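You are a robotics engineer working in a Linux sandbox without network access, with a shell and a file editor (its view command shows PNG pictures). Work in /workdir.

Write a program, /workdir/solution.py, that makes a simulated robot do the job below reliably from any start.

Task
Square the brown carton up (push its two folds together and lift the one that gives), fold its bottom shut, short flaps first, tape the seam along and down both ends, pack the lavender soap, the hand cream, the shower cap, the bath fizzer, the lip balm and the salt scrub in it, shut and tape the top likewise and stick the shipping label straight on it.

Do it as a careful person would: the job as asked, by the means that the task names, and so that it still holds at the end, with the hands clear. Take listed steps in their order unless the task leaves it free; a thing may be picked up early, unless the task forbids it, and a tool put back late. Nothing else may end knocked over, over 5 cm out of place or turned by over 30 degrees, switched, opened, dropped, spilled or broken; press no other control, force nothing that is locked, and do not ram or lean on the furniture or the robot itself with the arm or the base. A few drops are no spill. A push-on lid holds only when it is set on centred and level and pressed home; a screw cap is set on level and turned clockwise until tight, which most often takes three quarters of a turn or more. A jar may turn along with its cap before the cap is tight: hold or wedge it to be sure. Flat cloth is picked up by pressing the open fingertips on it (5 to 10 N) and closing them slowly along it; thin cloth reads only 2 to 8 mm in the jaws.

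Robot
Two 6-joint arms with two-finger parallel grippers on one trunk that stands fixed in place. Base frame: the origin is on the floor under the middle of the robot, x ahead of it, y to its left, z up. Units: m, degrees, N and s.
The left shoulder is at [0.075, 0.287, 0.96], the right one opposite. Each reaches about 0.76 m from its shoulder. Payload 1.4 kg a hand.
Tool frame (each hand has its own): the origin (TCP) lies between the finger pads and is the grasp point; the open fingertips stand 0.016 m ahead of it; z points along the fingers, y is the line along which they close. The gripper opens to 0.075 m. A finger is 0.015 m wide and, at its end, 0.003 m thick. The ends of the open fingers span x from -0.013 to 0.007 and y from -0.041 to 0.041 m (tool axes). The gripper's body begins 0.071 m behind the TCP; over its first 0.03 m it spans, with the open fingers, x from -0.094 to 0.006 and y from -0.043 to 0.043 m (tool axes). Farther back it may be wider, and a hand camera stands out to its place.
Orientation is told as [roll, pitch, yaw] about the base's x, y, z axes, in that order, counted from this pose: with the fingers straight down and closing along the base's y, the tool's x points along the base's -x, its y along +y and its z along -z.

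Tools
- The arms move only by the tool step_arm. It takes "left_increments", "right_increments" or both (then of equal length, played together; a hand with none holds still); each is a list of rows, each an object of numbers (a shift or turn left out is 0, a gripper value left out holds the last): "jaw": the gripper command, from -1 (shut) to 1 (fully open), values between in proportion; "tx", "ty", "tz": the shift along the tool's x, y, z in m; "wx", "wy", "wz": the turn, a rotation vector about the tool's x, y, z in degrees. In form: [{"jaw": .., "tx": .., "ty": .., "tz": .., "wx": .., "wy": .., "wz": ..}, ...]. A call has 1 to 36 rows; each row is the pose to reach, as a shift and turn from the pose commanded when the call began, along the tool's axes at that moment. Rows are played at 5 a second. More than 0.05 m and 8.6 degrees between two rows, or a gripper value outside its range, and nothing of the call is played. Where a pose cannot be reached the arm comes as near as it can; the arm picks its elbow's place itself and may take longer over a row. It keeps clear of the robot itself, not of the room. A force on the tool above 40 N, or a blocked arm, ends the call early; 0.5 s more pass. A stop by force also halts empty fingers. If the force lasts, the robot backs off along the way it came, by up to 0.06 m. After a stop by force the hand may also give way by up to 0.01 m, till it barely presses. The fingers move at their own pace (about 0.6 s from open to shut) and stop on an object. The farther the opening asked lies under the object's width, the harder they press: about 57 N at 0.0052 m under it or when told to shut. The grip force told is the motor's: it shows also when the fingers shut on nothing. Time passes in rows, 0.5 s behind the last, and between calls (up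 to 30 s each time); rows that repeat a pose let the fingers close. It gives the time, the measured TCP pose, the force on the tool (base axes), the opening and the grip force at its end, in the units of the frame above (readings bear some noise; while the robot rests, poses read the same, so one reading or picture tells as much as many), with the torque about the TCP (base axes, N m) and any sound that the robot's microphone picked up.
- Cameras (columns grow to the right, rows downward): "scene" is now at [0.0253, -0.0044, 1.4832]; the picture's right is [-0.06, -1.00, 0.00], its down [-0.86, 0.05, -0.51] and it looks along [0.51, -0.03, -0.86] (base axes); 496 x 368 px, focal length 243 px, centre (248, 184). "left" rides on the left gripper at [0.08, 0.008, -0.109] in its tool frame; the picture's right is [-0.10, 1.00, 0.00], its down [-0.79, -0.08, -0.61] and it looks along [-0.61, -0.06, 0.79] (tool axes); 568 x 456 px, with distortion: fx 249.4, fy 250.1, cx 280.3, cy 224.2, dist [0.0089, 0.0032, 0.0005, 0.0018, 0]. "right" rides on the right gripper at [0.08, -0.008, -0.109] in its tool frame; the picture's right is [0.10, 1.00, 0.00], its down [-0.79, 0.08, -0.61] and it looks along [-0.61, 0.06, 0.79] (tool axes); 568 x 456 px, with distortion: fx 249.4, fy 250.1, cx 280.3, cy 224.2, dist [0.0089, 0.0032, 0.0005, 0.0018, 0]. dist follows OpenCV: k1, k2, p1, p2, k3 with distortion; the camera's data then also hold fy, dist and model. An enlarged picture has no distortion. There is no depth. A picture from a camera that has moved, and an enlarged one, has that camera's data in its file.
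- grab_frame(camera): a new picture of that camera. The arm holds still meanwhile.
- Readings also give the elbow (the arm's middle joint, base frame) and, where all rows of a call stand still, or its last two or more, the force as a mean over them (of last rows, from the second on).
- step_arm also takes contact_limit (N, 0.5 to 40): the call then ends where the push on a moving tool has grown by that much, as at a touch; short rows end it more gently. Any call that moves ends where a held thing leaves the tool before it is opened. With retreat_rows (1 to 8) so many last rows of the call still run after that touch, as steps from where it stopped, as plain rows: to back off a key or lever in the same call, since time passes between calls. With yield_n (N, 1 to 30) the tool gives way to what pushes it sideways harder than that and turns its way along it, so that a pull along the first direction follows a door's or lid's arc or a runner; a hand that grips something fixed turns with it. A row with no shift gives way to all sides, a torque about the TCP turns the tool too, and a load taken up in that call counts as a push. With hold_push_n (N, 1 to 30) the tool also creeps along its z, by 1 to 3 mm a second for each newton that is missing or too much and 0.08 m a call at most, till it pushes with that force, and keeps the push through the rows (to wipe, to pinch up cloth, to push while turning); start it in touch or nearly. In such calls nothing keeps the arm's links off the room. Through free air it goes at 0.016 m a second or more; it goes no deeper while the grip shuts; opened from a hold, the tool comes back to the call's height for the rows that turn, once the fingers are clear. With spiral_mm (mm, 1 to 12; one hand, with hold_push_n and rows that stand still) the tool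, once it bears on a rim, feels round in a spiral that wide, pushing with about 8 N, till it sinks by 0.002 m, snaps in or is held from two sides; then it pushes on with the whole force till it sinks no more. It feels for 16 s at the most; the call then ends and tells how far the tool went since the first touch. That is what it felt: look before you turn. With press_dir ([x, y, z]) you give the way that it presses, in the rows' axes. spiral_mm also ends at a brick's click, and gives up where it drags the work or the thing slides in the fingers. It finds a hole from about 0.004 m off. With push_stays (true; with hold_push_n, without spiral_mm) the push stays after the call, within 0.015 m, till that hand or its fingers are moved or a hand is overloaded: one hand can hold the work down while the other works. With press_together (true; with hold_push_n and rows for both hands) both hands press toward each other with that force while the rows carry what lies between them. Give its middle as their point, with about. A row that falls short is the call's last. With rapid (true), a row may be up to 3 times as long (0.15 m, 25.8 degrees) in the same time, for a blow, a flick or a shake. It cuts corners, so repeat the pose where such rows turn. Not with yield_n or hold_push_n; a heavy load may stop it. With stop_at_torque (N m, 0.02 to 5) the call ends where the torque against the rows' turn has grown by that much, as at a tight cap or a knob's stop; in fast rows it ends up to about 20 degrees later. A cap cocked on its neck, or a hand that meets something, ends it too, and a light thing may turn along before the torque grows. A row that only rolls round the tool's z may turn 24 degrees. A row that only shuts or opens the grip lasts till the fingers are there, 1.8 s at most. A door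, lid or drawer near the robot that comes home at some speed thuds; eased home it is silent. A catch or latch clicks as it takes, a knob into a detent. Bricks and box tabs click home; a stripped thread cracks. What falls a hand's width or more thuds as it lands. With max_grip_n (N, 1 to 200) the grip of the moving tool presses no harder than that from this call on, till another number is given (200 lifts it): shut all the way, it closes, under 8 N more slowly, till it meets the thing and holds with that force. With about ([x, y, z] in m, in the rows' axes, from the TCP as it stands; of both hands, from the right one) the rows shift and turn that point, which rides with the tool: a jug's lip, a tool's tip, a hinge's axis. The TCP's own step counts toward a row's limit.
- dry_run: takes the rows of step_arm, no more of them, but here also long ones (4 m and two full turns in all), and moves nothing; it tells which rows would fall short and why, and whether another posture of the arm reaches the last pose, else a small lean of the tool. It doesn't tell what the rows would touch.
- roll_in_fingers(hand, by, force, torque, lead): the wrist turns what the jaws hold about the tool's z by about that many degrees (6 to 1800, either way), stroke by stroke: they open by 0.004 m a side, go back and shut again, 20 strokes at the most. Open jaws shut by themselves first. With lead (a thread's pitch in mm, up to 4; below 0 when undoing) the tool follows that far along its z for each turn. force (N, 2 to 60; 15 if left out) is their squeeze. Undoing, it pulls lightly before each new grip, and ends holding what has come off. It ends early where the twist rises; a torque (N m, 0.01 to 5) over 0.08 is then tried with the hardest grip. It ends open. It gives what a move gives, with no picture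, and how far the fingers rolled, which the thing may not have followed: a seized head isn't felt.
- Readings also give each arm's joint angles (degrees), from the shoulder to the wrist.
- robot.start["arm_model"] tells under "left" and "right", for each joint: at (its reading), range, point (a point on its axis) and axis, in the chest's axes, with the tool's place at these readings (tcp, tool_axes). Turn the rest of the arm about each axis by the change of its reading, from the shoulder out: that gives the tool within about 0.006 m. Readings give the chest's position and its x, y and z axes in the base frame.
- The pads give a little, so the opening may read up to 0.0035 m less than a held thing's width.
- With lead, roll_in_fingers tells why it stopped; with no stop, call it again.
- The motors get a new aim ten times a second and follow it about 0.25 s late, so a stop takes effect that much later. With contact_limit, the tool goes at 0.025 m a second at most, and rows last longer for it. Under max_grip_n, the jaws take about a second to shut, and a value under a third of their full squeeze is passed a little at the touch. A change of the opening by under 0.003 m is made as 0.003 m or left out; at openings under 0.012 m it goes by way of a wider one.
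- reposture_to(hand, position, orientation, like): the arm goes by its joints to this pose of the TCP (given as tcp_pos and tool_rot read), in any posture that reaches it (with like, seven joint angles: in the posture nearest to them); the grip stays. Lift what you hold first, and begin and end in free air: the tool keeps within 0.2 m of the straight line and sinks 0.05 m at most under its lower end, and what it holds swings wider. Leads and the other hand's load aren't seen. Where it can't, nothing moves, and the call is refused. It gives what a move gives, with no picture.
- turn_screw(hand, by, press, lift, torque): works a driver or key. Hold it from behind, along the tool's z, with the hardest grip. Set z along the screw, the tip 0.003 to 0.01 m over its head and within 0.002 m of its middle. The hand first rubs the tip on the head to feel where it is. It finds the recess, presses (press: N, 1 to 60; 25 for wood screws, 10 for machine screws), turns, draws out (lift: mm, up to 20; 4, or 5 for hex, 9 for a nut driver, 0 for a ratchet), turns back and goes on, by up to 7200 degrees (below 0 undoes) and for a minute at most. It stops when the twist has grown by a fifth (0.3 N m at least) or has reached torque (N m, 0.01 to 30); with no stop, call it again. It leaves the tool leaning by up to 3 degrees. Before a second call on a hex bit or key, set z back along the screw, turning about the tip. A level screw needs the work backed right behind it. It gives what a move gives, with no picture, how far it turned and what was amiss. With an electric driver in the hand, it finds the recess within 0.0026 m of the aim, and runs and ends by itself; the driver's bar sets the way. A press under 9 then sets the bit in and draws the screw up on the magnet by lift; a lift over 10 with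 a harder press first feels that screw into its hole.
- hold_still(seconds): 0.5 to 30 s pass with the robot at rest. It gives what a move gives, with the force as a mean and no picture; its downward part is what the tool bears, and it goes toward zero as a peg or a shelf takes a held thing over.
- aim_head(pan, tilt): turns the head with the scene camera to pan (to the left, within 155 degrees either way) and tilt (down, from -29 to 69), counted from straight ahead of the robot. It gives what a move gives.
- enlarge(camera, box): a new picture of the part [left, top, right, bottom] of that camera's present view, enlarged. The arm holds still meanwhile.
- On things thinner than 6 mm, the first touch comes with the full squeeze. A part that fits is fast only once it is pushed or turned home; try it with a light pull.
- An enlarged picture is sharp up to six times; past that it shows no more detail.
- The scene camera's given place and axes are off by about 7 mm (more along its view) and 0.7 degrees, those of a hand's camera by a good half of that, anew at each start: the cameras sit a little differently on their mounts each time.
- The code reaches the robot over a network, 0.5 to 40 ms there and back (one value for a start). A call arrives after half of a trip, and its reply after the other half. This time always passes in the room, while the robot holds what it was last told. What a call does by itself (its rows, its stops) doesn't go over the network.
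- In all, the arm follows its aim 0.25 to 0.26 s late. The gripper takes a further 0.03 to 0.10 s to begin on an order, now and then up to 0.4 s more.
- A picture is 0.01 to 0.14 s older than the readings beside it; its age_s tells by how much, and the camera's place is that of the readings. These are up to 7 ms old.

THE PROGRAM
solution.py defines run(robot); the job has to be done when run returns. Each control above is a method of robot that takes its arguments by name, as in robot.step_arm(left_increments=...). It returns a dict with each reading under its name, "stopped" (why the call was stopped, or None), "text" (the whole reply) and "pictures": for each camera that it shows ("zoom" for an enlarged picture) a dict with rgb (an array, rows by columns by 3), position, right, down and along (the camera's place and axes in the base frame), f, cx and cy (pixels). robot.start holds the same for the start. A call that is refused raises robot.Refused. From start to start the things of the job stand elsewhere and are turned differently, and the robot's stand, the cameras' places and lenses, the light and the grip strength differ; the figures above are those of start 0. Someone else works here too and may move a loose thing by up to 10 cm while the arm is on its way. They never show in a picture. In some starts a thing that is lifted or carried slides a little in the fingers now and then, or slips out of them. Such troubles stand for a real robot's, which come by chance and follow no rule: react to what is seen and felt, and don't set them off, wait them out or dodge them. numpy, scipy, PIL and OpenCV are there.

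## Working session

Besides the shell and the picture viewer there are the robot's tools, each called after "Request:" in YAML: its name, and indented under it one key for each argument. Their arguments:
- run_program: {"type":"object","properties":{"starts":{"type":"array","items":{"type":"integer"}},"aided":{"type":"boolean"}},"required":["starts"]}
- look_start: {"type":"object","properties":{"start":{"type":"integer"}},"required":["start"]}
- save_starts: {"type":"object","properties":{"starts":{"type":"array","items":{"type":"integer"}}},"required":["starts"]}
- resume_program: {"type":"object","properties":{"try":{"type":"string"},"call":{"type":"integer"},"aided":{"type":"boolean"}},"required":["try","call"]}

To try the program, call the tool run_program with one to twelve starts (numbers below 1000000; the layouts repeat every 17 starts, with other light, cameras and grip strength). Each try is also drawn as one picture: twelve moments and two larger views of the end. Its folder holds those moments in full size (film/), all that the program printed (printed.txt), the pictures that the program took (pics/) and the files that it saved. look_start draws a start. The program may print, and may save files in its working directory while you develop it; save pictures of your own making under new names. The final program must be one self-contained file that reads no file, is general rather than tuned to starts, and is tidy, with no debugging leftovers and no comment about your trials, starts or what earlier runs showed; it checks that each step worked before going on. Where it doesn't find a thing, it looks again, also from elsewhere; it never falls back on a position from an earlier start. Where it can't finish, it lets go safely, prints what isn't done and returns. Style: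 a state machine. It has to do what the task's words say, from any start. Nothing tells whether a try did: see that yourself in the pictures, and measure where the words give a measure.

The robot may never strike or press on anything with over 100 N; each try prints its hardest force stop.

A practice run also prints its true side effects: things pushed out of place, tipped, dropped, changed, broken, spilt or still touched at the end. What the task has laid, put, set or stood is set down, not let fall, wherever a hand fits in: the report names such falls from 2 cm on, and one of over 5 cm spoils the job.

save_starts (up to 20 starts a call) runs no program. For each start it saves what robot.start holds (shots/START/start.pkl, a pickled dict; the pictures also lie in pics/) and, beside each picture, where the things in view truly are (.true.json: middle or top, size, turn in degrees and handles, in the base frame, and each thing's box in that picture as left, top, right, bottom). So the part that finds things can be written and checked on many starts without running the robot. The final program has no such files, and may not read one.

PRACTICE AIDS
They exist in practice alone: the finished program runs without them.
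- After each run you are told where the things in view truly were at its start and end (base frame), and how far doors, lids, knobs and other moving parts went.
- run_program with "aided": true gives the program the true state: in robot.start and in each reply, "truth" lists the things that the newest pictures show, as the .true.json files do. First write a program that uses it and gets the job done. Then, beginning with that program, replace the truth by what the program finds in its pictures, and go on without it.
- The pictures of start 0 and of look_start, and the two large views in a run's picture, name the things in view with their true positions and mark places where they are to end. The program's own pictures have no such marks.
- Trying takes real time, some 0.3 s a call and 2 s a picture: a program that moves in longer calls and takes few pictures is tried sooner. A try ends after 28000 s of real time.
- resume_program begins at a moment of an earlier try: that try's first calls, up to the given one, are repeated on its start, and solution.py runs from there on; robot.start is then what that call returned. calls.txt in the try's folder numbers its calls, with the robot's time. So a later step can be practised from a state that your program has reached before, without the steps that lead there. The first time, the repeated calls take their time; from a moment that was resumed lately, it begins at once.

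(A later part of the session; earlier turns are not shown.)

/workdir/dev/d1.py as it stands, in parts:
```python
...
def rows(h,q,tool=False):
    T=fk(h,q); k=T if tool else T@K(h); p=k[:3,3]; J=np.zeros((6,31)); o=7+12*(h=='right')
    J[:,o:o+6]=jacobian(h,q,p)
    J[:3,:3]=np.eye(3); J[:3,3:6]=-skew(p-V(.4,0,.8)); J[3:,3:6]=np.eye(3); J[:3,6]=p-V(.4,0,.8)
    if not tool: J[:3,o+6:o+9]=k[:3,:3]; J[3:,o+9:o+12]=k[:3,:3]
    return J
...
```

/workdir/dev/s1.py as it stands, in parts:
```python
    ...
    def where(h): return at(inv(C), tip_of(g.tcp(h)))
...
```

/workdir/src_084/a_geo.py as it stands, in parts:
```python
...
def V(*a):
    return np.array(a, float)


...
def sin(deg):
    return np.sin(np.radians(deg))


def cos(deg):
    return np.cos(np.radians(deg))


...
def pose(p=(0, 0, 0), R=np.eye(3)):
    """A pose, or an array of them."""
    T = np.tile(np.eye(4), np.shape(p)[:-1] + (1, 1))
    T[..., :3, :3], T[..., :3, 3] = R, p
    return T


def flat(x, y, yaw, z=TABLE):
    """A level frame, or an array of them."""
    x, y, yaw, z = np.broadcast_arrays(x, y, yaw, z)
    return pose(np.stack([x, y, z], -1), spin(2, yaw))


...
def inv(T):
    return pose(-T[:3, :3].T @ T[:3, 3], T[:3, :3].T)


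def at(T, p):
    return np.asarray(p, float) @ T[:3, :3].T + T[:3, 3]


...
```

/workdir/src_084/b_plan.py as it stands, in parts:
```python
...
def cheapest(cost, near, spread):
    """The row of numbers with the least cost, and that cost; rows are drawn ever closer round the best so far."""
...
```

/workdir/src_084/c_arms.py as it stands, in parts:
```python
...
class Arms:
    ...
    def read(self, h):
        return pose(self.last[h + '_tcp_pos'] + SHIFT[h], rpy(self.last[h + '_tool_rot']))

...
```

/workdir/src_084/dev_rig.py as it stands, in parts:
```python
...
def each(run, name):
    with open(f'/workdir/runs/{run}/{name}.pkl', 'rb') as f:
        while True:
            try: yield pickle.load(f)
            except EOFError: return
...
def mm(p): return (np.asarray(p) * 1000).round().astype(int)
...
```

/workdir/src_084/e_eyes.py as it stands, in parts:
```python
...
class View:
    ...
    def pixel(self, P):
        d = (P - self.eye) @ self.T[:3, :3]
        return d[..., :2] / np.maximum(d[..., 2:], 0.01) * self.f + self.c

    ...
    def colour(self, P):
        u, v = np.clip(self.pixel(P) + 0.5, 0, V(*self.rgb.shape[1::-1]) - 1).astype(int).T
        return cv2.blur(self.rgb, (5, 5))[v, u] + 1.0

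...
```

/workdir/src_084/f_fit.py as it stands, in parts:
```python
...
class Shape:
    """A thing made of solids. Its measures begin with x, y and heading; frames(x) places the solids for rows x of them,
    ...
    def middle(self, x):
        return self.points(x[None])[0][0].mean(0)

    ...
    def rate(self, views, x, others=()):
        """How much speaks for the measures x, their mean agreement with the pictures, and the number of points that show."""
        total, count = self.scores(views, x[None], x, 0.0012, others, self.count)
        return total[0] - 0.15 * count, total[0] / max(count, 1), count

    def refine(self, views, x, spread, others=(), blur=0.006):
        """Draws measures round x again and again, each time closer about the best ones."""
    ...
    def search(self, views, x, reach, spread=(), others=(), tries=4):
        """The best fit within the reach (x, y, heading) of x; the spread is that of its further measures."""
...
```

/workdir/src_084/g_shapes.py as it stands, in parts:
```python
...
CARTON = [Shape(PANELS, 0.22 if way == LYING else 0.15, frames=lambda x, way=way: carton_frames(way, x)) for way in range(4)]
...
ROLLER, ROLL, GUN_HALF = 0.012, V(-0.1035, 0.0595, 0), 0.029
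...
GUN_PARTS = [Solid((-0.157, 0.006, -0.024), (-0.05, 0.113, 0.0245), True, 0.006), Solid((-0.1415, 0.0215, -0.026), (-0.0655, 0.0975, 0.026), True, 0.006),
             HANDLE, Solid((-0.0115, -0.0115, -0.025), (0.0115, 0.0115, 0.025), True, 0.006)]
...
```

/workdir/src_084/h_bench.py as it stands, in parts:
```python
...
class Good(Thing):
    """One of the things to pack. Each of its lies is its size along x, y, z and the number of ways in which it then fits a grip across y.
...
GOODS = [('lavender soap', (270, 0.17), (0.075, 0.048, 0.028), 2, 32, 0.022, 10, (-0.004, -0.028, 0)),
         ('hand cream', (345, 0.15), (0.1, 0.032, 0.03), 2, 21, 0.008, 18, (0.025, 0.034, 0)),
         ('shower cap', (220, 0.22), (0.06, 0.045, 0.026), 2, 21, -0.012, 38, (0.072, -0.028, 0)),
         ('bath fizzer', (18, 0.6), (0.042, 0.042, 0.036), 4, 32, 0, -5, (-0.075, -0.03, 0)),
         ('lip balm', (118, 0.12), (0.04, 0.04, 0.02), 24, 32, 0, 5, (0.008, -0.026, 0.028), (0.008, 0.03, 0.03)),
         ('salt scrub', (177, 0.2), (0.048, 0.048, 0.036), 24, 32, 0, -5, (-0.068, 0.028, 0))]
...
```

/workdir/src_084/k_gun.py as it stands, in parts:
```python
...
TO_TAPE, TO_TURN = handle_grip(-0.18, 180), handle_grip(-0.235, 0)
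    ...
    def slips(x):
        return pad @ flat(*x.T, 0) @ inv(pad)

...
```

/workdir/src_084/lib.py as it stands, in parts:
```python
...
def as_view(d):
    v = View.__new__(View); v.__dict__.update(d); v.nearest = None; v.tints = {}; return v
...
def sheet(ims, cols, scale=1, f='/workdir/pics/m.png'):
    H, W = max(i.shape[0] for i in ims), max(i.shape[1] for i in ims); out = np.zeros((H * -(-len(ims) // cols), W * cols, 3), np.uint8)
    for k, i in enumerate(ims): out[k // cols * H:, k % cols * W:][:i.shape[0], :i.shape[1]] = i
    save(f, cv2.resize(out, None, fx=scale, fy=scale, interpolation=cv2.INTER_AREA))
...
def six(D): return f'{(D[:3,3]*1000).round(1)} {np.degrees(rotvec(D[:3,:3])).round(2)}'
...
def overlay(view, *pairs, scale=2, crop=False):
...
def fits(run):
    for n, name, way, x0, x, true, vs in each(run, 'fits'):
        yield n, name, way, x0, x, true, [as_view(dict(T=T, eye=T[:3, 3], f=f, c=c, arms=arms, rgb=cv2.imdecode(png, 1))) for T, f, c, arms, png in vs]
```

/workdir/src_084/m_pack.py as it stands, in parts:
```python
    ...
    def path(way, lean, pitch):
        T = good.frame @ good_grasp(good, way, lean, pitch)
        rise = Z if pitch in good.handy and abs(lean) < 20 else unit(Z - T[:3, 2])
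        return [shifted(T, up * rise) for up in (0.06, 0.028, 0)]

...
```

```bash
cd /workdir; cat > /tmp/f1.py <<'E'
exec(open('/workdir/src/lib.py').read())
ims=[]
for n,name,way,x0,x,true,vs in fits('084_start31'):
    if n in (843,847,872) and name=='carton':
        ims.append(overlay(vs[0],(CARTON[way],x),scale=1)); 
        y=x.copy()
        out=[]
        for a in range(-9,96,6):
            y[5]=a; out.append(int(CARTON[way].rate(vs,y)[0]))
        print(n,out)
sheet(ims,3,0.9)
E
python3 /tmp/f1.py
```

```text
843 [156, 121, 110, 112, 113, 116, 117, 121, 124, 125, 153, 140, 136, 139, 132, 128, 125, 124]
847 [135, 124, 122, 124, 124, 128, 129, 133, 137, 156, 160, 145, 149, 151, 144, 143, 139, 135]
872 [111, 132, 91, 87, 86, 89, 91, 91, 96, 96, 116, 124, 111, 110, 112, 107, 103, 101]
```

View /workdir/pics/m.png

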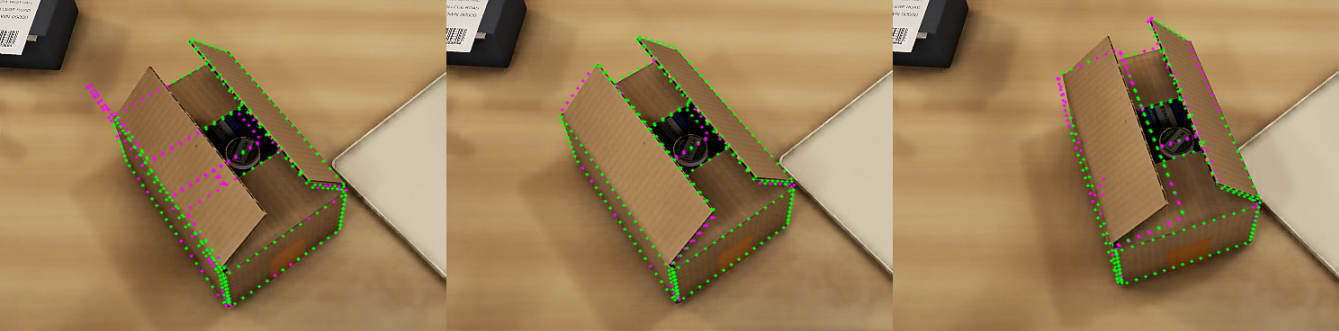

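```bash
cd /workdir; cat > /tmp/sl2.py <<'E'
exec(open('/workdir/src/lib.py').read())
pad=pose(R=np.column_stack([Z,X,Y]))
FACE=np.array([(x,y,0.026) for x in np.arange(-0.155,-0.05,0.002) for y in np.arange(0.01,0.115,0.002) if np.hypot(x-ROLL[0],y-ROLL[1])<0.05])
def red(v):
    c=cv2.GaussianBlur(v.rgb.astype(np.float32),(0,0),2.5)+3
    return np.clip((0.29-c[...,1]/c.sum(-1))/0.06,0,1)
def sample(v,im,P):
    uv=v.pixel(P).astype(np.float32); sh=uv.shape
    uv=uv.reshape(-1,sh[-2],2)
    return cv2.remap(im,uv[...,0],uv[...,1],cv2.INTER_LINEAR,borderMode=cv2.BORDER_REPLICATE), np.all((uv>2)&(uv<V(*im.shape[::-1])-3),-1)
for run in sorted(os.listdir('/workdir/runs')):
    if not os.path.exists(f'/workdir/runs/{run}/slips.pkl') or run<'075': continue
    first=None; out=[]
    for k,(n,T,x,(VT,f,c,arms,png)) in enumerate(each(run,'slips')):
        v=as_view(dict(T=VT,eye=VT[:3,3],f=f,c=c,arms=arms,rgb=cv2.imdecode(png,1)))
        if T[2,3]<0.8: first=(v,T,x); continue
        if first is None: continue
        v0,T0,x0=first
        P=at(inv(TO_TAPE),FACE); was,ok0=sample(v0,red(v0),at(T0,P)); im=red(v)
        def cost(rows):
            M=T@pad@flat(*rows.T,0)@inv(pad)
            now,ok=sample(v,im,P@M[:,:3,:3].transpose(0,2,1)+M[:,None,:3,3]); ok=ok&ok0
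            return ((now-was)**2*ok).sum(1)/ok.sum(1)
        y,cst=cheapest(cost,(0,0,0),(0.003,0.005,5))
        S=pad@flat(*y,0)@inv(pad); r=inv(TO_TAPE)[:3,3]
        out.append(f'{n}: d{x[2]-x0[2]:.0f} c0={cost(np.zeros((1,3)))[0]:.3f} c={cst:.3f} {mm(y[:2])} {y[2]:.1f} roller{mm(at(S,r)-r)}')
    for o in out: print(run,o)
E
python3 /tmp/sl2.py
```

```text
076_start0 346: d-1 c0=0.075 c=0.041 [-4 13] 14.9 roller[  7   0 -50]
076_start15 338: d5 c0=0.169 c=0.080 [-11  12] 13.7 roller[  6   0 -53]
076_start2 321: d-3 c0=0.069 c=0.033 [ 1 13] 15.9 roller[  5   0 -48]
076_start2 423: d0 c0=0.058 c=0.032 [ 2 14] 16.7 roller[  5   0 -50]
076_start6 357: d0 c0=0.068 c=0.035 [-3 14] 16.4 roller[  6   0 -54]
076_start6 757: d-5 c0=0.105 c=0.048 [-4 13] 8.0 roller[ 11   0 -29]
076_start6 775: d2 c0=0.087 c=0.044 [-2 15] 18.7 roller[  5   0 -60]
076_start6 866: d0 c0=0.069 c=0.047 [-3 12] 14.6 roller[  5   0 -48]
079_start12 362: d-4 c0=0.032 c=0.020 [-1 11] 13.2 roller[  6   0 -42]
079_start3 408: d0 c0=0.072 c=0.034 [-1 15] 18.5 roller[  5   0 -58]
079_start3 850: d-1 c0=0.101 c=0.060 [-2 15] 17.8 roller[  5   0 -57]
079_start4 336: d-0 c0=0.059 c=0.035 [-1 14] 16.5 roller[  6   0 -52]
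079_start4 443: d0 c0=0.056 c=0.036 [-5 14] 14.2 roller[  8   0 -50]
079_start4 874: d-1 c0=0.058 c=0.039 [-3 13] 15.0 roller[  6   0 -50]
079_start7 347: d-2 c0=0.043 c=0.025 [ 3 13] 13.9 roller[  7   0 -40]
079_start7 799: d-4 c0=0.076 c=0.041 [ 0 12] 8.3 roller[ 10   0 -26]
079_start7 816: d3 c0=0.051 c=0.039 [-1 14] 16.5 roller[  5   0 -52]
080_start12 847: d-5 c0=0.029 c=0.026 [1 0] 1.0 roller[ 0  0 -2]
080_start12 868: d-1 c0=0.026 c=0.024 [1 0] 1.1 roller[ 0  0 -2]
081_start21 333: d0 c0=0.057 c=0.023 [-1 16] 18.4 roller[  5   0 -58]
081_start21 783: d-0 c0=0.108 c=0.051 [-6 15] 16.8 roller[  6   0 -58]
081_start30 322: d-1 c0=0.084 c=0.038 [-4 15] 15.9 roller[  7   0 -54]
081_start30 751: d1 c0=0.093 c=0.040 [-3 17] 18.7 roller[  6   0 -60]
081_start31 340: d-2 c0=0.051 c=0.027 [-3 13] 15.1 roller[  6   0 -50]
081_start33 393: d4 c0=0.069 c=0.039 [-3 15] 16.5 roller[  7   0 -54]
081_start33 454: d3 c0=0.059 c=0.036 [-5 14] 14.3 roller[  7   0 -49]
081_start33 519: d-2 c0=0.059 c=0.039 [-3 15] 16.5 roller[  7   0 -54]
082_start33 393: d3 c0=0.069 c=0.042 [-5 14] 14.8 roller[  8   0 -51]
083_start33 392: d2 c0=0.066 c=0.041 [-5 14] 14.5 roller[  8   0 -50]
084_start18 422: d-1 c0=0.018 c=0.015 [-1  0] 0.0 roller[ 0  0 -1]
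084_start18 918: d-0 c0=0.018 c=0.015 [-1  0] -0.2 roller[0 0 0]
084_start25 362: d1 c0=0.068 c=0.037 [-3 14] 16.0 roller[  6   0 -53]
084_start31 335: d-2 c0=0.080 c=0.044 [-9 13] 8.4 roller[ 11   0 -35]
084_start31 355: d-7 c0=0.108 c=0.051 [-11  15] 4.9 roller[ 14   0 -26]
084_start31 376: d-4 c0=0.048 c=0.024 [-2 12] 14.2 roller[  6   0 -46]
084_start31 432: d-0 c0=0.056 c=0.030 [-4 14] 14.7 roller[  7   0 -50]
084_start31 907: d-3 c0=0.087 c=0.051 [-10  12] 8.0 roller[ 10   0 -35]
084_start31 924: d-1 c0=0.062 c=0.035 [-6 13] 12.7 roller[  8   0 -45]
084_start31 941: d1 c0=0.072 c=0.034 [-4 16] 16.1 roller[  8   0 -54]
084_start31 1024: d-0 c0=0.082 c=0.036 [-4 16] 17.7 roller[  7   0 -58]
084_start31 1119: d-3 c0=0.072 c=0.050 [-13  10] 4.3 roller[  9   0 -26]
084_start31 1140: d-3 c0=0.069 c=0.036 [-5 14] 15.5 roller[  7   0 -53]
084_start33 356: d-3 c0=0.068 c=0.043 [-2 12] 13.6 roller[  7   0 -44]
084_start33 796: d3 c0=0.059 c=0.041 [-2 11] 12.5 roller[  6   0 -41]
```

```bash
cd /workdir; cat > /tmp/sl3.py <<'E'
exec(open('/workdir/src/lib.py').read())
ims=[]
for run,ks in (('084_start31',(4,5)),('084_start33',(0,1)),('081_start21',(2,3))):
  for k,(n,T,x,(VT,f,c,arms,png)) in enumerate(each(run,'slips')):
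    if k in ks:
        im=cv2.imdecode(png,1); print(run,k,six(inv(T)@VT))
        c=cv2.GaussianBlur(im.astype(np.float32),(0,0),2)+3
        gs=c[...,1]/c.sum(-1)
        ims+=[im[:260,:420], np.repeat(np.clip((gs-0.1)/0.3*255,0,255).astype(np.uint8)[:260,:420,None],3,2)]
sheet(ims,4,0.7)
E
python3 /tmp/sl3.py
```

```text
084_start31 4 [  77.3    6.6 -100.7] [-28.19 -31.29  91.97]
084_start31 5 [  77.3    6.6 -100.7] [-28.19 -31.29  91.97]
084_start33 0 [  80.7    5.9 -111.2] [-28.4  -30.78  91.98]
084_start33 1 [  80.7    5.9 -111.2] [-28.4  -30.78  91.98]
081_start21 2 [  76.5    8.6 -100.2] [-28.3  -31.1   91.93]
081_start21 3 [  76.5    8.6 -100.2] [-28.3  -31.1   91.93]
```

View /workdir/pics/m.png

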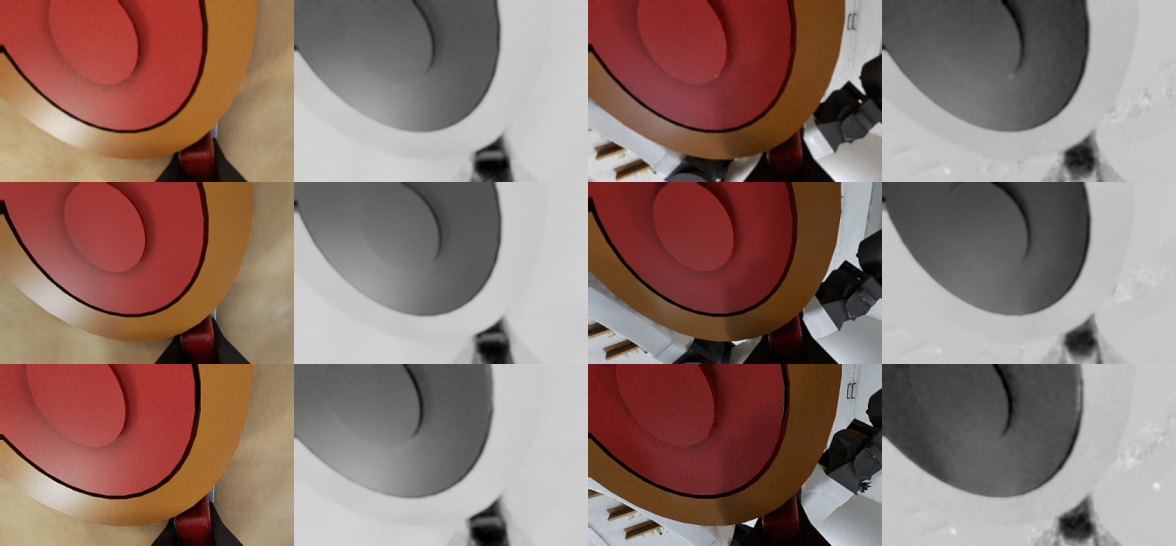

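```bash
cd /workdir; cat > /tmp/sl2.py <<'E'
exec(open('/workdir/src/lib.py').read())
pad=pose(R=np.column_stack([Z,X,Y]))
def rim(v,G):
    a,radii=np.arange(0,360,6),np.arange(0.022,0.0525,0.0003)
    P=at(G,(ROLL+0.026*Z+radii[:,None,None]*np.c_[cos(a),sin(a),0*a]).reshape(-1,3))
    dark=v.colour(P)[:,0].reshape(len(radii),-1)
    uv=v.pixel(P).reshape(len(radii),-1,2); ok=np.all((uv>3)&(uv<V(*v.rgb.shape[1::-1])-4),-1)
    k=np.where(ok,dark,999).argmin(0); j=np.arange(len(a))
    good=ok[np.clip(k+5,0,len(radii)-1),j]&ok[np.clip(k-5,0,None),j]
    return radii[k],good,a
for run in sorted(os.listdir('/workdir/runs')):
    if not os.path.exists(f'/workdir/runs/{run}/slips.pkl') or run<'075': continue
    first=None; out=[]
    for k,(n,T,x,(VT,f,c,arms,png)) in enumerate(each(run,'slips')):
        v=as_view(dict(T=VT,eye=VT[:3,3],f=f,c=c,arms=arms,rgb=cv2.imdecode(png,1)))
        r,ok,a=rim(v,T@inv(TO_TAPE))
        if T[2,3]<0.8: first=(r,ok,x); continue
        if first is None: continue
        sel=(a>=100)&(a<=270)
        d=(r-first[0])[sel]*1000
        print(run,n,f'd{x[2]-first[2][2]:.0f}',' '.join(f'{e:.0f}' for e in d[::2]), '| r0', mm(first[0][sel][::4]))
E
python3 /tmp/sl2.py
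```

```text
076_start0 346 d-1 -1 0 -0 0 0 0 0 0 0 0 0 0 -0 0 0 | r0 [39 39 38 38 37 37 37 37]
076_start15 338 d5 0 0 0 0 0 0 0 0 0 0 0 0 0 -0 0 | r0 [22 40 39 39 38 37 36 36]
076_start2 321 d-3 0 0 0 0 0 0 0 0 0 0 0 0 0 -0 0 | r0 [39 39 39 39 38 38 37 37]
076_start2 423 d0 0 0 0 0 -1 0 0 0 0 0 0 -0 0 -0 0 | r0 [36 37 38 38 38 38 38 37]
076_start6 357 d0 -0 -1 -0 -1 -0 -0 -0 0 -0 0 0 1 0 0 0 | r0 [36 36 37 37 38 37 37 37]
076_start6 757 d-5 12 -8 -8 -8 -8 -8 -8 -8 -7 15 13 -5 -3 -2 -1 | r0 [35 35 35 36 36 37 37 37]
076_start6 775 d2 -1 -0 -1 -0 -1 -0 -1 -1 0 0 0 1 0 1 0 | r0 [38 38 38 38 38 38 37 36]
076_start6 866 d0 -1 -1 -0 -0 -1 -0 -1 -1 0 0 0 0 0 1 0 | r0 [36 36 36 37 37 37 37 37]
079_start12 362 d-4 -1 0 0 0 0 0 0 0 0 0 0 0 0 0 -0 | r0 [41 40 40 39 39 38 37 37]
079_start3 408 d0 -0 -1 -1 -0 -0 -1 0 0 -0 0 0 0 0 0 1 | r0 [38 38 38 38 38 37 37 37]
079_start3 850 d-1 -0 -0 0 -0 -0 0 -1 0 0 0 0 0 0 0 1 | r0 [39 39 39 38 37 37 36 36]
079_start4 336 d-0 -0 -0 -1 -0 -0 -1 -0 -0 0 0 0 0 0 0 0 | r0 [38 37 36 36 36 36 36 36]
079_start4 443 d0 0 0 0 0 0 0 0 0 0 0 0 0 0 0 0 | r0 [36 37 37 37 38 38 37 37]
079_start4 874 d-1 0 0 0 0 0 0 0 0 0 0 0 0 0 0 0 | r0 [37 37 36 37 37 37 37 37]
079_start7 347 d-2 -1 -2 -2 -2 -3 -3 16 -2 -3 16 16 -2 -2 -1 0 | r0 [36 36 36 36 36 36 37 37]
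079_start7 799 d-4 -2 -4 -4 -5 -6 -6 -6 -6 -6 13 14 13 -3 -2 0 | r0 [35 35 36 37 37 37 37 36]
079_start7 816 d3 0 1 0 0 0 0 0 0 0 0 0 0 -0 0 0 | r0 [36 37 37 37 37 36 36 36]
080_start12 847 d-5 -1 0 0 0 -1 -0 0 0 0 0 0 0 0 0 0 | r0 [37 37 38 38 38 37 37 36]
080_start12 868 d-1 0 0 0 0 -0 0 -0 0 0 -0 0 0 0 0 0 | r0 [37 37 37 37 37 37 37 37]
081_start21 333 d0 -1 -1 -1 -0 -1 -0 -0 -1 0 0 0 0 0 0 0 | r0 [38 38 37 37 37 37 37 37]
081_start21 783 d-0 -1 -1 -0 -1 -0 -0 -0 0 -0 0 0 0 0 0 0 | r0 [39 38 38 37 37 37 37 37]
081_start30 322 d-1 0 0 0 0 0 0 0 0 0 0 -0 0 -0 0 0 | r0 [35 35 36 36 36 37 37 37]
081_start30 751 d1 0 0 0 0 0 0 0 0 0 0 0 0 0 0 0 | r0 [37 37 37 37 37 37 37 37]
081_start31 340 d-2 -0 -0 0 0 -0 0 0 0 0 0 0 0 0 0 0 | r0 [35 35 36 36 37 37 37 36]
081_start33 393 d4 -1 0 -1 -1 -1 -1 -0 0 0 0 0 0 0 0 1 | r0 [39 39 38 38 37 37 37 37]
081_start33 454 d3 0 0 0 0 -1 0 0 -0 0 0 0 0 0 0 0 | r0 [39 39 38 37 37 37 37 37]
081_start33 519 d-2 -1 0 -1 -1 -0 -0 0 -0 0 0 0 0 1 0 0 | r0 [39 39 39 38 38 37 37 37]
082_start33 393 d3 -1 -1 -1 -0 -0 0 0 -0 0 0 0 0 0 0 0 | r0 [40 40 39 38 37 37 37 37]
083_start33 392 d2 0 0 -0 -0 0 0 -0 -0 0 -1 0 0 0 0 0 | r0 [38 38 37 37 36 36 37 37]
084_start18 422 d-1 0 0 0 0 0 0 -1 0 0 0 -0 0 0 0 0 | r0 [36 36 37 37 37 37 37 37]
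084_start18 918 d-0 0 0 1 0 0 0 0 -0 0 -0 0 0 -0 -0 -0 | r0 [36 36 36 36 36 36 37 37]
084_start25 362 d1 0 0 0 0 0 0 0 0 0 0 0 0 0 -0 -0 | r0 [36 37 37 38 38 38 37 37]
084_start31 335 d-2 -3 -3 -4 -4 -5 14 14 -5 -5 14 -3 -2 -1 0 1 | r0 [34 35 36 37 38 38 37 36]
084_start31 355 d-7 -5 -6 -7 -8 -9 12 9 -9 -9 11 11 -5 -4 -2 0 | r0 [33 34 35 36 37 37 37 37]
084_start31 376 d-4 -0 -0 0 0 0 0 0 0 0 0 0 0 0 0 0 | r0 [34 35 35 36 36 37 37 37]
084_start31 432 d-0 -0 -0 0 -0 -0 -1 -0 -1 0 0 0 0 0 0 0 | r0 [36 36 38 38 38 38 37 36]
084_start31 907 d-3 -4 -4 -5 -4 -4 -4 -3 -3 -3 -2 -2 -1 -0 1 1 | r0 [36 38 39 39 39 39 38 37]
084_start31 924 d-1 0 -0 0 0 0 1 0 0 0 0 0 0 0 0 0 | r0 [32 33 34 36 36 37 37 37]
084_start31 941 d1 -0 -0 0 0 0 0 -0 0 0 0 0 0 0 0 0 | r0 [34 35 36 38 38 38 38 36]
084_start31 1024 d-0 -1 -0 -0 -0 -0 -0 -1 0 -0 0 0 0 0 1 0 | r0 [36 37 38 39 39 39 38 37]
084_start31 1119 d-3 -3 -3 -3 -3 -3 -3 -2 -2 -2 -2 -2 -1 0 0 1 | r0 [35 36 37 38 38 39 38 37]
084_start31 1140 d-3 -1 -0 -1 -1 -0 -0 -1 0 0 0 0 0 0 0 0 | r0 [35 36 36 37 38 38 37 37]
084_start33 356 d-3 -0 0 -0 -1 -0 -1 0 -0 0 0 0 0 0 0 0 | r0 [40 40 40 39 39 38 38 37]
084_start33 796 d3 -1 0 0 0 0 -0 0 -1 -0 0 0 0 0 0 0 | r0 [40 39 39 38 38 37 37 37]
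```

```bash
cd /workdir; cat > /tmp/sl4.py <<'E'
exec(open('/workdir/src/lib.py').read())
pad=pose(-0.03*X,np.column_stack([Z,X,Y]))
def seat(v,T):
    slips=lambda x: pad@flat(*x.T,0)@inv(pad)
    shape = Shape(GUN_PARTS[:2], 0.2, frames=lambda x: np.repeat((T @ slips(x) @ inv(TO_TAPE))[:, None], 2, 1))
    x=shape.search([v],np.zeros(3),(0,0.025,20))
    return slips(x),x,shape.rate([v],x)[1]
for run in sorted(os.listdir('/workdir/runs')):
    if not os.path.exists(f'/workdir/runs/{run}/slips.pkl') or run<'075': continue
    first=None; out=[]
    for k,(n,T,x,(VT,f,c,arms,png)) in enumerate(each(run,'slips')):
        v=as_view(dict(T=VT,eye=VT[:3,3],f=f,c=c,arms=arms,rgb=cv2.imdecode(png,1)))
        s=seat(v,T)
        if T[2,3]<0.8: first=s; continue
        if first is None: continue
        S=s[0]@inv(first[0]); r=inv(TO_TAPE)[:3,3]
        print(run,n,'first',mm(first[1][1]),first[1][2].round(1),round(first[2],2),'then',mm(s[1][1]),s[1][2].round(1),round(s[2],2),'roller',mm(at(S,r)-r))
E
python3 /tmp/sl4.py
```

```text
076_start0 346 first 1 2.0 0.77 then 1 2.0 0.78 roller [0 0 0]
076_start15 338 first 2 3.3 0.67 then 2 3.3 0.67 roller [0 0 0]
076_start2 321 first -1 1.1 0.67 then -1 1.1 0.69 roller [0 0 0]
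076_start2 423 first -3 -0.8 0.76 then -3 -0.8 0.76 roller [0 0 0]
076_start6 357 first -2 -0.5 0.81 then -1 -0.4 0.81 roller [0 0 0]
076_start6 757 first -1 -1.0 0.76 then 3 -5.9 0.76 roller [ 3  0 18]
076_start6 775 first -1 0.6 0.8 then -1 0.3 0.82 roller [0 0 1]
076_start6 866 first -1 -0.6 0.84 then -1 -1.2 0.83 roller [-1  0  2]
079_start12 362 first 0 2.3 0.73 then 0 2.4 0.73 roller [ 0  0 -1]
079_start3 408 first 0 1.1 0.78 then -1 0.7 0.77 roller [0 0 1]
079_start3 850 first 2 2.6 0.71 then 1 2.0 0.75 roller [-1  0  2]
079_start4 336 first 2 1.1 0.82 then 1 0.9 0.82 roller [0 0 1]
079_start4 443 first -2 -0.2 0.8 then -2 -0.1 0.84 roller [0 0 0]
079_start4 874 first -1 0.2 0.84 then 0 0.2 0.84 roller [0 0 0]
079_start7 347 first 0 -0.5 0.84 then 3 -0.9 0.83 roller [3 0 1]
079_start7 799 first -2 -1.3 0.84 then 4 -1.8 0.84 roller [6 0 2]
079_start7 816 first 0 -0.1 0.79 then 0 -0.0 0.82 roller [0 0 0]
080_start12 847 first -1 0.1 0.8 then -1 -0.2 0.79 roller [-1  0  1]
080_start12 868 first 0 0.2 0.81 then 0 0.2 0.81 roller [0 0 0]
081_start21 333 first 0 0.9 0.76 then 1 1.8 0.79 roller [ 1  0 -3]
081_start21 783 first 0 1.0 0.75 then 1 1.4 0.79 roller [ 0  0 -1]
081_start30 322 first -1 -1.0 0.77 then -1 -0.9 0.79 roller [0 0 0]
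081_start30 751 first -1 -0.0 0.79 then 0 0.0 0.81 roller [0 0 0]
081_start31 340 first -2 -1.6 0.79 then -2 -1.5 0.83 roller [0 0 0]
081_start33 393 first 1 2.5 0.73 then 1 1.8 0.72 roller [-1  0  3]
081_start33 454 first 1 2.2 0.74 then 1 2.1 0.75 roller [0 0 1]
081_start33 519 first 0 1.9 0.73 then 0 2.0 0.72 roller [0 0 0]
082_start33 393 first 4 4.4 0.74 then 1 2.4 0.71 roller [-3  0  7]
083_start33 392 first 1 1.5 0.74 then 1 1.7 0.75 roller [ 1  0 -1]
084_start18 422 first -1 -0.3 0.78 then -1 -0.3 0.82 roller [0 0 0]
084_start18 918 first 0 -0.4 0.78 then 0 -0.5 0.83 roller [0 0 0]
084_start25 362 first -2 -0.5 0.78 then -1 -0.3 0.83 roller [ 0  0 -1]
084_start31 335 first -3 -1.9 0.8 then 0 -3.1 0.65 roller [3 0 5]
084_start31 355 first -3 -2.8 0.8 then 4 -5.1 0.61 roller [7 0 9]
084_start31 376 first -1 -1.5 0.8 then -1 -1.5 0.8 roller [0 0 0]
084_start31 432 first -3 -0.7 0.81 then -3 -0.8 0.8 roller [0 0 0]
084_start31 907 first -3 -0.1 0.76 then -3 -2.6 0.71 roller [0 0 9]
084_start31 924 first -3 -2.9 0.81 then -2 -3.0 0.81 roller [0 0 0]
084_start31 941 first -3 -1.9 0.81 then -3 -2.0 0.82 roller [0 0 0]
084_start31 1024 first -3 -0.3 0.78 then -2 -0.4 0.77 roller [0 0 0]
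084_start31 1119 first -3 -1.5 0.79 then -3 -3.3 0.75 roller [0 0 7]
084_start31 1140 first -2 -1.3 0.79 then -3 -1.8 0.79 roller [0 0 2]
084_start33 356 first -1 2.2 0.71 then -1 2.0 0.71 roller [0 0 1]
084_start33 796 first 1 2.2 0.71 then 2 3.0 0.72 roller [ 1  0 -3]
```

```bash
cd /workdir; grep -hE "^\[[0-9]+\] 24 " runs/079*/log.txt runs/08*/log.txt | python3 -c "
import sys,re
for l in sys.stdin:
    out=[]
    for m in re.finditer(r'([lr]) \[(.*?)\] e\[(.*?)\] (\d+)d F\[(.*?)\]',l):
        if abs(int(m[5].split()[2]))>5 or abs(int(m[3].split()[2]))>8: out.append(m[1]+' '+m[3].split()[2]+'/'+m[5].split()[2])
    print(' '.join(out),end='; ')
"; echo; sed -n 1,200p src/i_square.py | grep -n "^def \|^[A-Z]" ; cat src/fake.py | head -80; cat src/x6.py | head -20
```

```text
r 11/-24; l -27/-5; r -8/-12; l 3/-12; r 8/-17; l 10/-18; r 4/-14; l 10/-16; r 9/-19; l 11/-19; r 1/-13; l 7/-14; r 10/-16; l 10/-18; r 9/-18; l 10/-17; r 1/-12; l -3/-11; r 9/-18; l 12/-19; r -8/-12; l 4/-14; r 7/-16; l 10/-18; r 6/-14; l -5/-10; r 9/-15; l 12/-21; r -5/-11; l 5/-13; r 9/-18; l 11/-17; r -9/-10; l 10/-16; r -3/-11; l 5/-12; r 9/-17; l 10/-18; l -39/-2; r -10/-10; l 9/-16; r 8/-16; l 8/-16; 
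4:SQUARING = ((2, 26, 0), (5, 26, 0), (9, 23, 0), (15, 17, 0), (25, 12, 0), (40, 8.5, 0), (55, 6, 0), (70, 5, 0), (85, 4.5, 0),
6:FORK = 0.045
9:def corner(angle):
14:def outline(angle):
21:def on_fold(h, angle, lean=0, pitch=0):
30:def fork(angle, pitch=0):
37:def flap_edge(shape, x, flap):
42:def on_flap(h, spot, side, flip, depth=0.022, slope=0):
47:def squaring_cost(g, rows):
60:def best_shift(g):
67:def squaring_place(g):
72:def slide_flat(g, goal):
94:def push_folds(g, shift, vigour):
135:def overbend(g):
162:def stand_up(g, h, way, S):
exec(open('/workdir/src/lib.py').read())
LAY = pickle.load(open('/workdir/dev/lay2.pkl', 'rb'))
import re
LINES = {}
for f_ in sorted(glob.glob('/workdir/src/[a-z]_*.py'))[::-1]:
    ls = open(f_).read().split('\n')
    for n_ in re.findall(r'def (\w+)', '\n'.join(ls)): LINES[n_] = lambda n, ls=ls: ls[n - 1].strip()[2:42] if n <= len(ls) else ''
class FakeRobot:
    class Refused(Exception): pass
    start = {'t': 0}
class Fake(Dev):
    snaps = False
    def __init__(self, k, verbose=False):
        self.w = dict.fromkeys(HANDS, .075); self.P = dict(PARK); self.notes = []; self.state = ''; self.k = k; self.t = 0
        Eyes.__init__ = lambda s, g: None; Dev.__init__(self, FakeRobot); self.sent = dict(PARK); self.aim = dict(PARK)
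        L = LAY[k]; self.carton.x[:3] = L['carton'][:3]
        for t, n in ((self.gun, 'gun'), (self.feeder, 'feeder'), (self.tray, 'tray'), (self.leaflet, 'leaflet')): t.x = V(*L[n][:3])
        self.gun.x = spot_of(flat(*self.gun.x) @ pose(ROLL))
        G = pickle.load(open('/workdir/dev/goods.pkl', 'rb'))[k]
        for t in self.goods: t.x = V(*G[t.name], 0, 0, 0)
        self.things = self.everything() + self.goods; self.edge = V(np.clip(L['leaflet'][0] - .58, .19, .27), self.gun.x[1] + .075, TRAY.points(self.tray.x[None])[0][0, :, 1].min())
        for t in self.things: t.lost = False
        self.eyes.mount = {h: pose([.08, .008 * s, -.109], axes([-.61, -.06 * s, .79], x=V(-.1 * s, 1, 0))) for h, s in SIDE.items()}; self.eyes.hand = lambda h: log('   cam', mm(at(inv(self.carton.frame), (self.P[h] @ self.eyes.mount[h])[:3, 3])))
    def read(self, h): return self.P[h]
    def tcp(self, h): return self.P[h]
    def joints(self, h): return ik(h, self.P[h])[0]
    def command(self, h, T): return T
    def learn(self, *a): pass
    def width(self, h): return self.w[h]
    def force(self, h): return self.push[h]
    def look(self, thing, hand=None, hidden=False): thing.before = []
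    def enter(self, job, state):
        self.flush(); self.state = state + ('^' if self.carton.way == UPRIGHT else ''); self.worst = {}; log('==', self.state, brief(self.carton.x))
        if state in self.stop_at: raise SystemExit
    def flush(self):
        if self.state:
            bad = [f'{k} {v[0]:.0f}@{v[1]}' for k, v in self.worst.items() if v[0] < {'room': 3, 'clear': 4, 'apart': 15}[k.split()[1]]]
            if bad: self.notes.append(f'{self.state}: ' + ', '.join(bad))
    def show(self, *a, **k): pass
    def touch(self, h, way, force=3, step=0): self.P[h] = self.aim[h] = self.sent[h] = shifted(self.aim[h], Z * max(way[2] * .75, TABLE - tip_of(self.aim[h])[2])); return False
    def send(self, rows, width, options):
        f = sys._getframe(1)
        while f.f_code.co_name in ('send', 'move', '<genexpr>', 'follow', 'swing', 'grip', 'settle', 'roll', 'hover', 'press', 'land', 'step_down'): f = f.f_back
        where = f'{f.f_code.co_name}:{f.f_back.f_code.co_name}' if f.f_code.co_name == 'travel' else f.f_code.co_name
        for h in width:
            self.w[h] = width[h] or {'pinch': .0035, 'stand_up': .0035, 'grip_gun': .018, 'pick': self.goods and self.goods[0].size[1]}.get(where, 0)
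        self.t += .5 + .2 * len(next(iter(rows.values())))
        for h, R in rows.items(): self.P[h] = self.sent[h] = self.aim[h] = R[-1][0]
        for h, R in rows.items():
            Q, room = ik(h, np.array([T for T, _ in R])); b = balls(h, Q, np.r_[hand_balls(self.w[h]), self.load[h].balls])
            but = [self.carton] + {'take_gun': [self.gun], 'grip_gun': [self.gun], 'put_back': [self.gun], 'pick': self.goods[:1] + [self.tray], 'peel_label': [self.feeder]}.get(where, [])
            vals = [('room', room.min(), ''), ('apart', 1000 * clearance(*b, [], self.body(OTHER[h])).min() if len(rows) == 1 else 1000 * clearance(b[0][-1:], b[1], [], self.body(OTHER[h])).min(), '')]
            vals += [('clear', 1000 * clearance(*b, t.blocks()).min(), '/' + t.name) for t in self.things if t not in but] + [('clear', 1000 * clearance(*b, FIXED[:3]).min(), '/robot')]
            for n, v, tag in vals: self.worst[h[0] + ' ' + n] = min(self.worst.get(h[0] + ' ' + n, (99, '')), (v, where + tag + ' «' + LINES.get(f.f_code.co_name, lambda n: '')(f.f_lineno) + '»'))
        self.heard += 'rip' + 'snap' * ('whole' in f.f_locals)
        if self.load['left'].mass > .4 and 'left' in rows: self.high = max(getattr(self, 'high', 0), max(at(T, self.load['left'].middle)[2] for T, _ in rows['left']))
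def tape_holds(g):
    S = g.carton.frame; g.look_from('left', at(S, (.1135, 0, g.carton.rim - .014)), S[:3, :3] @ V(-1, 0, -0.7), 0.2); return True
def gun_slip(g): return np.eye(4)
def find_label(g, F, reach): return F if reach[2] > 10 else None
def dry(k, verbose=False, stop=()):
    global log
    log = print if verbose else lambda *a: LOG.append(' '.join(map(str, a))); LOG.clear()
    g = Fake(k); g.stop_at = stop; job = Job(g); job.done |= {'calibrate', 'survey'}; job.gun_home = g.gun.x; t0 = time.time()
    try: job.run()
    except SystemExit: pass
    g.flush(); places = [l for l in LOG if l.startswith(('== square', '== overbend', '== far_flap', '== pack', 'TROUBLE'))]
    print(f'--- {k} robot {g.t:.0f}s cpu {time.time() - t0:.0f}s high {getattr(g, "high", 0):.2f}', *dict.fromkeys(' '.join(l.split()[1:5]) if l[0] == '=' else l for l in places), sep=' | ')
    for n in dict.fromkeys(g.notes): print('   ', n)
    return g
LOG = []
if os.environ.get('DOUBT'):
    cs_ = crease_short
    def crease_short(g, which, goal, doubt): cs_(g, which, goal, 5)
if __name__ == '__main__':
    for k in sys.argv[1].split(','): dry(int(k), 'v' in sys.argv[2:], sys.argv[2:])
def trial(g, job):
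    carton, hand = g.carton, np.r_[hand_balls(0.02), gun_load(TO_TAPE).balls]
    shut_long(g, swept('left', [gun_pose(carton.frame, x, carton.rim + z, 0) for x, z in ((-0.145, -LEG), (-0.125, 0.02), (-0.075, 0.015))], hand))
    rim, gun, near = g.carton.rim, Roller(g), (-1, 0)
    end, top, low = HALF[0] + CARD + ROLLER, rim + CARD + ROLLER, rim + CARD - LEG
    bring_gun(g, gun.S, -end - 0.022, low)
    gun.hover((-end - 0.018, low, 0))
    g.heard = ''
    def look(tag):
        log('##', tag, repr(g.heard)); g.snap(at(gun.S, V(-end, 0, low)), 4); g.heard = ''
    for f in (26, 32):
        g.push['right'] = -f * Z
        g.follow({'right': [g.aim['right']] * 2}); g.show('press', F=gun.S)
    for share in (0.5, 1, 1):
        gun.roll([(-end, low, 0)], near, share * 6.5, 0)
    gun.feel(near)
    look('landed')
    force = 6.5
    while 'rip' not in g.heard and force < 14 and abs(g.error('left') @ gun.S[:3, 0]) < 0.005:
        force += 1
```

```bash
cd /workdir; grep -n -B4 -A8 -E "^\[[0-9]+\] 24 l .* -27\] " runs/079*/log.txt runs/08*/log.txt | cut -c1-190; sed -n 160,200p src/i_square.py; cat all.sh src/all.sh 2>/dev/null
```

```text
runs/079_start12/log.txt-157-      [309] see carton: 431 71 34 88 84 -1 86 40 r0.73 n445 (259) (257) | true 429 71 33 88 84 -1 88 40
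runs/079_start12/log.txt-158-== left_flap call 309 t 394 cpu 73
runs/079_start12/log.txt-159-   choose plan_edge left 373 room 26 clear 18 apart 60
runs/079_start12/log.txt-160-      [311] see carton: 431 71 34 87 85 -1 86 39 r0.70 n421 | true 429 71 33 88 84 -1 88 40
runs/079_start12/log.txt:161:[318] 24 l [ 12  23 221] e[  3   9 -27] 6d F[ 3 -1 -5] w0 | r [-330 -261  243] e[ 1  0 -1] 0d F[0 0 0] w0
runs/079_start12/log.txt-162-[321] 52 l [ 10 -13 220] e[ 0  2 -6] 1d F[ 0 -1 -5] w0 | r [-330 -261  243] e[ 1  0 -1] 0d F[0 0 0] w0
runs/079_start12/log.txt-163-      [322] snap 425 81 33 89 88 64 88 36
runs/079_start12/log.txt-164-[325] 86 l [ 11 -34 188] e[ 1 -2 12] 2d F[  0  -4 -21] w0 | r [-330 -261  243] e[ 1  0 -1] 0d F[-1  0  0] w0
runs/079_start12/log.txt-165-      [326] snap 431 72 33 89 90 90 90 36
runs/079_start12/log.txt-166-      [330] see carton: 433 75 33 87 89 47 84 36 r0.73 n417 (241) (242) | true 430 75 33 89 87 45 86 36
runs/079_start12/log.txt-167-== tape call 330 t 423 cpu 79
runs/079_start12/log.txt-168-   choose shut_long right 28 room 19 clear 17 apart 38
runs/079_start12/log.txt-169-   trace left 0.0 26/40 25/38 25/35 25/32 24/28 24/24 24/20


def stand_up(g, h, way, S):
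    """A hand pinches the near flap of the lying carton's top wall, and stands the carton on its far end, at S."""
    carton, blocks = g.carton, g.boxes(g.carton)
    start = flap_edge(carton.shape, carton.x, RIGHT if way == STANDING else 4 + NEAR)
    body = at(inv(start), carton.shape.points(carton.x[None])[0][0, ::9])
    goal = np.r_[spot_of(S), carton.x[3:] if way == STANDING else SHUT_BELOW]
    end = flap_edge(CARTON[way], goal, RIGHT if way == STANDING else FAR)

    def lifted(E):
        P = at(E, body)
        ups = TABLE + np.arange(0.025, 0.11, 0.01) - P[:, 2].min()
        return shifted(E, Z * ups[np.argmax(np.minimum(clearance(P + ups[:, None, None] * Z, np.zeros(len(P)), blocks), 0.015))])

    ways = {slope: [lifted(blend(start @ pose(R=spin(1, slope)), end, s)) for s in np.linspace(0, 1, 7)] + [end] for slope in (26, 34, 42, 50, 57)}
    keys = [(spot, side, slope, flip) for spot in (-0.04, -0.02, 0, 0.02) for side in range(-10, 41, 10) for slope in ways for flip in (1, -1)]
    options = [[start @ on_flap(h, spot, side, flip, depth, slope) for depth in (-0.02, 0.022)] + [E @ on_flap(h, spot, side, flip) for E in ways[slope]]
               for spot, side, slope, flip in keys]
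    cost = V(*[3 * abs(spot + 0.01) + abs(side - 10) / 150 + abs(slope - 38) / 60 for spot, side, slope, _ in keys])
    best = choose(g, h, options, width=0.066, other=g.body(OTHER[h]), cost=cost)
    path, slope = options[best], keys[best][2]
    log('   stand', keys[best])  # dev
    g.travel(h, path[0], width=0.056 + 0.015 * (slope > 42))
    g.confirm(carton)
    g.follow({h: path[:2]})
    for width, ahead, up in ((0.04, 0.001, 0.006), (0.025, 0.004, 0.017), (0, 0.008, 0.033)):
        g.move({h: shifted(path[1], slope / 42 * (ahead * start[:3, 0] + up * Z))}, v=0.03, rest=2, width={h: width})
    g.show('pinched', [h]); g.snap(start[:3, 3], 2)  # dev
    if not 0.0015 < g.width(h) < 0.007:
        raise Trouble('the flap is not between the fingers')
    g.load[h] = Load(mass=0.09)
    carton.expect(way, S)
    g.move({h: path[2:-1]}, v=0.11, w=35)
    g.follow({h: [shifted(path[-1], up * Z) for up in (0.028, 0.022)]}, v=0.05)
    g.touch(h, -0.03 * Z, 5, 0.005)
    g.show('stood', [h]); g.snap(end[:3, 3], 2)  # dev
    g.load[h] = EMPTY
    release(g, h)


#!/bin/bash
cd /workdir/src; export OMP_NUM_THREADS=1 OPENBLAS_NUM_THREADS=1
(timeout 570 python3 fake.py ${1:-0,1,2,3,4,5,6,7} $3 > /tmp/a.txt 2>&1 &  timeout 570 python3 fake.py ${2:-8,9,10,11,12,13,14,15,16} $3 > /tmp/b.txt 2>&1; wait); cat /tmp/a.txt /tmp/b.txt | grep -v -E 'job is done|^Trouble' | sed -e 's/«[^»]*»//g' -e 's/ robot [0-9]*s cpu [0-9]*s//' | cut -c1-200
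```

```bash
cd /workdir; cat > /tmp/f2.py <<'E'
exec(open('/workdir/src/lib.py').read())
ims=[]
G=Good(*GOODS[4])
for n,name,way,x0,x,true,vs in fits('084_start25'):
    if n in (612,615,634) and name=='lip balm':
        sh=G.shapes[0]; v=max(vs,key=lambda v: sh.rate([v],x)[0])
        y=sh.refine([v],np.r_[x[:2],0,-.004,0,0],V(.004,.004,0,0,0,0))
        print(n,x,V(*sh.rate([v],x)),y,V(*sh.rate([v],y)),mm(v.eye))
        u,w=v.pixel(sh.middle(x)); 
        for z in (x,y):
            im=overlay(v,(sh,z),scale=3); a,b=int(max(0,u*3-200)),int(max(0,w*3-170)); ims.append(im[b:b+340,a:a+400])
sheet(ims,4,0.75)
E
python3 /tmp/f2.py
```

```text
612 [ 0.4284 -0.1018  0.     -0.0052 20.0524 -5.7343] [40.0294  0.9349 51.    ] [ 0.4271 -0.105   0.     -0.004   0.      0.    ] [37.6782  0.811  57.    ] [ 375 -234 1051]
615 [ 0.4286 -0.101   0.     -0.0077 16.1407 -1.7389] [43.4675  0.9403 55.    ] [ 0.4291 -0.1041  0.     -0.004   0.      0.    ] [32.5081  0.8888 44.    ] [417 -92 953]
634 [  0.4306  -0.1005   0.      -0.0053  11.0239 -19.4464] [40.7782  0.9496 51.    ] [ 0.4291 -0.1016  0.     -0.004   0.      0.    ] [36.8116  0.7958 57.    ] [ 294 -169 1066]
```

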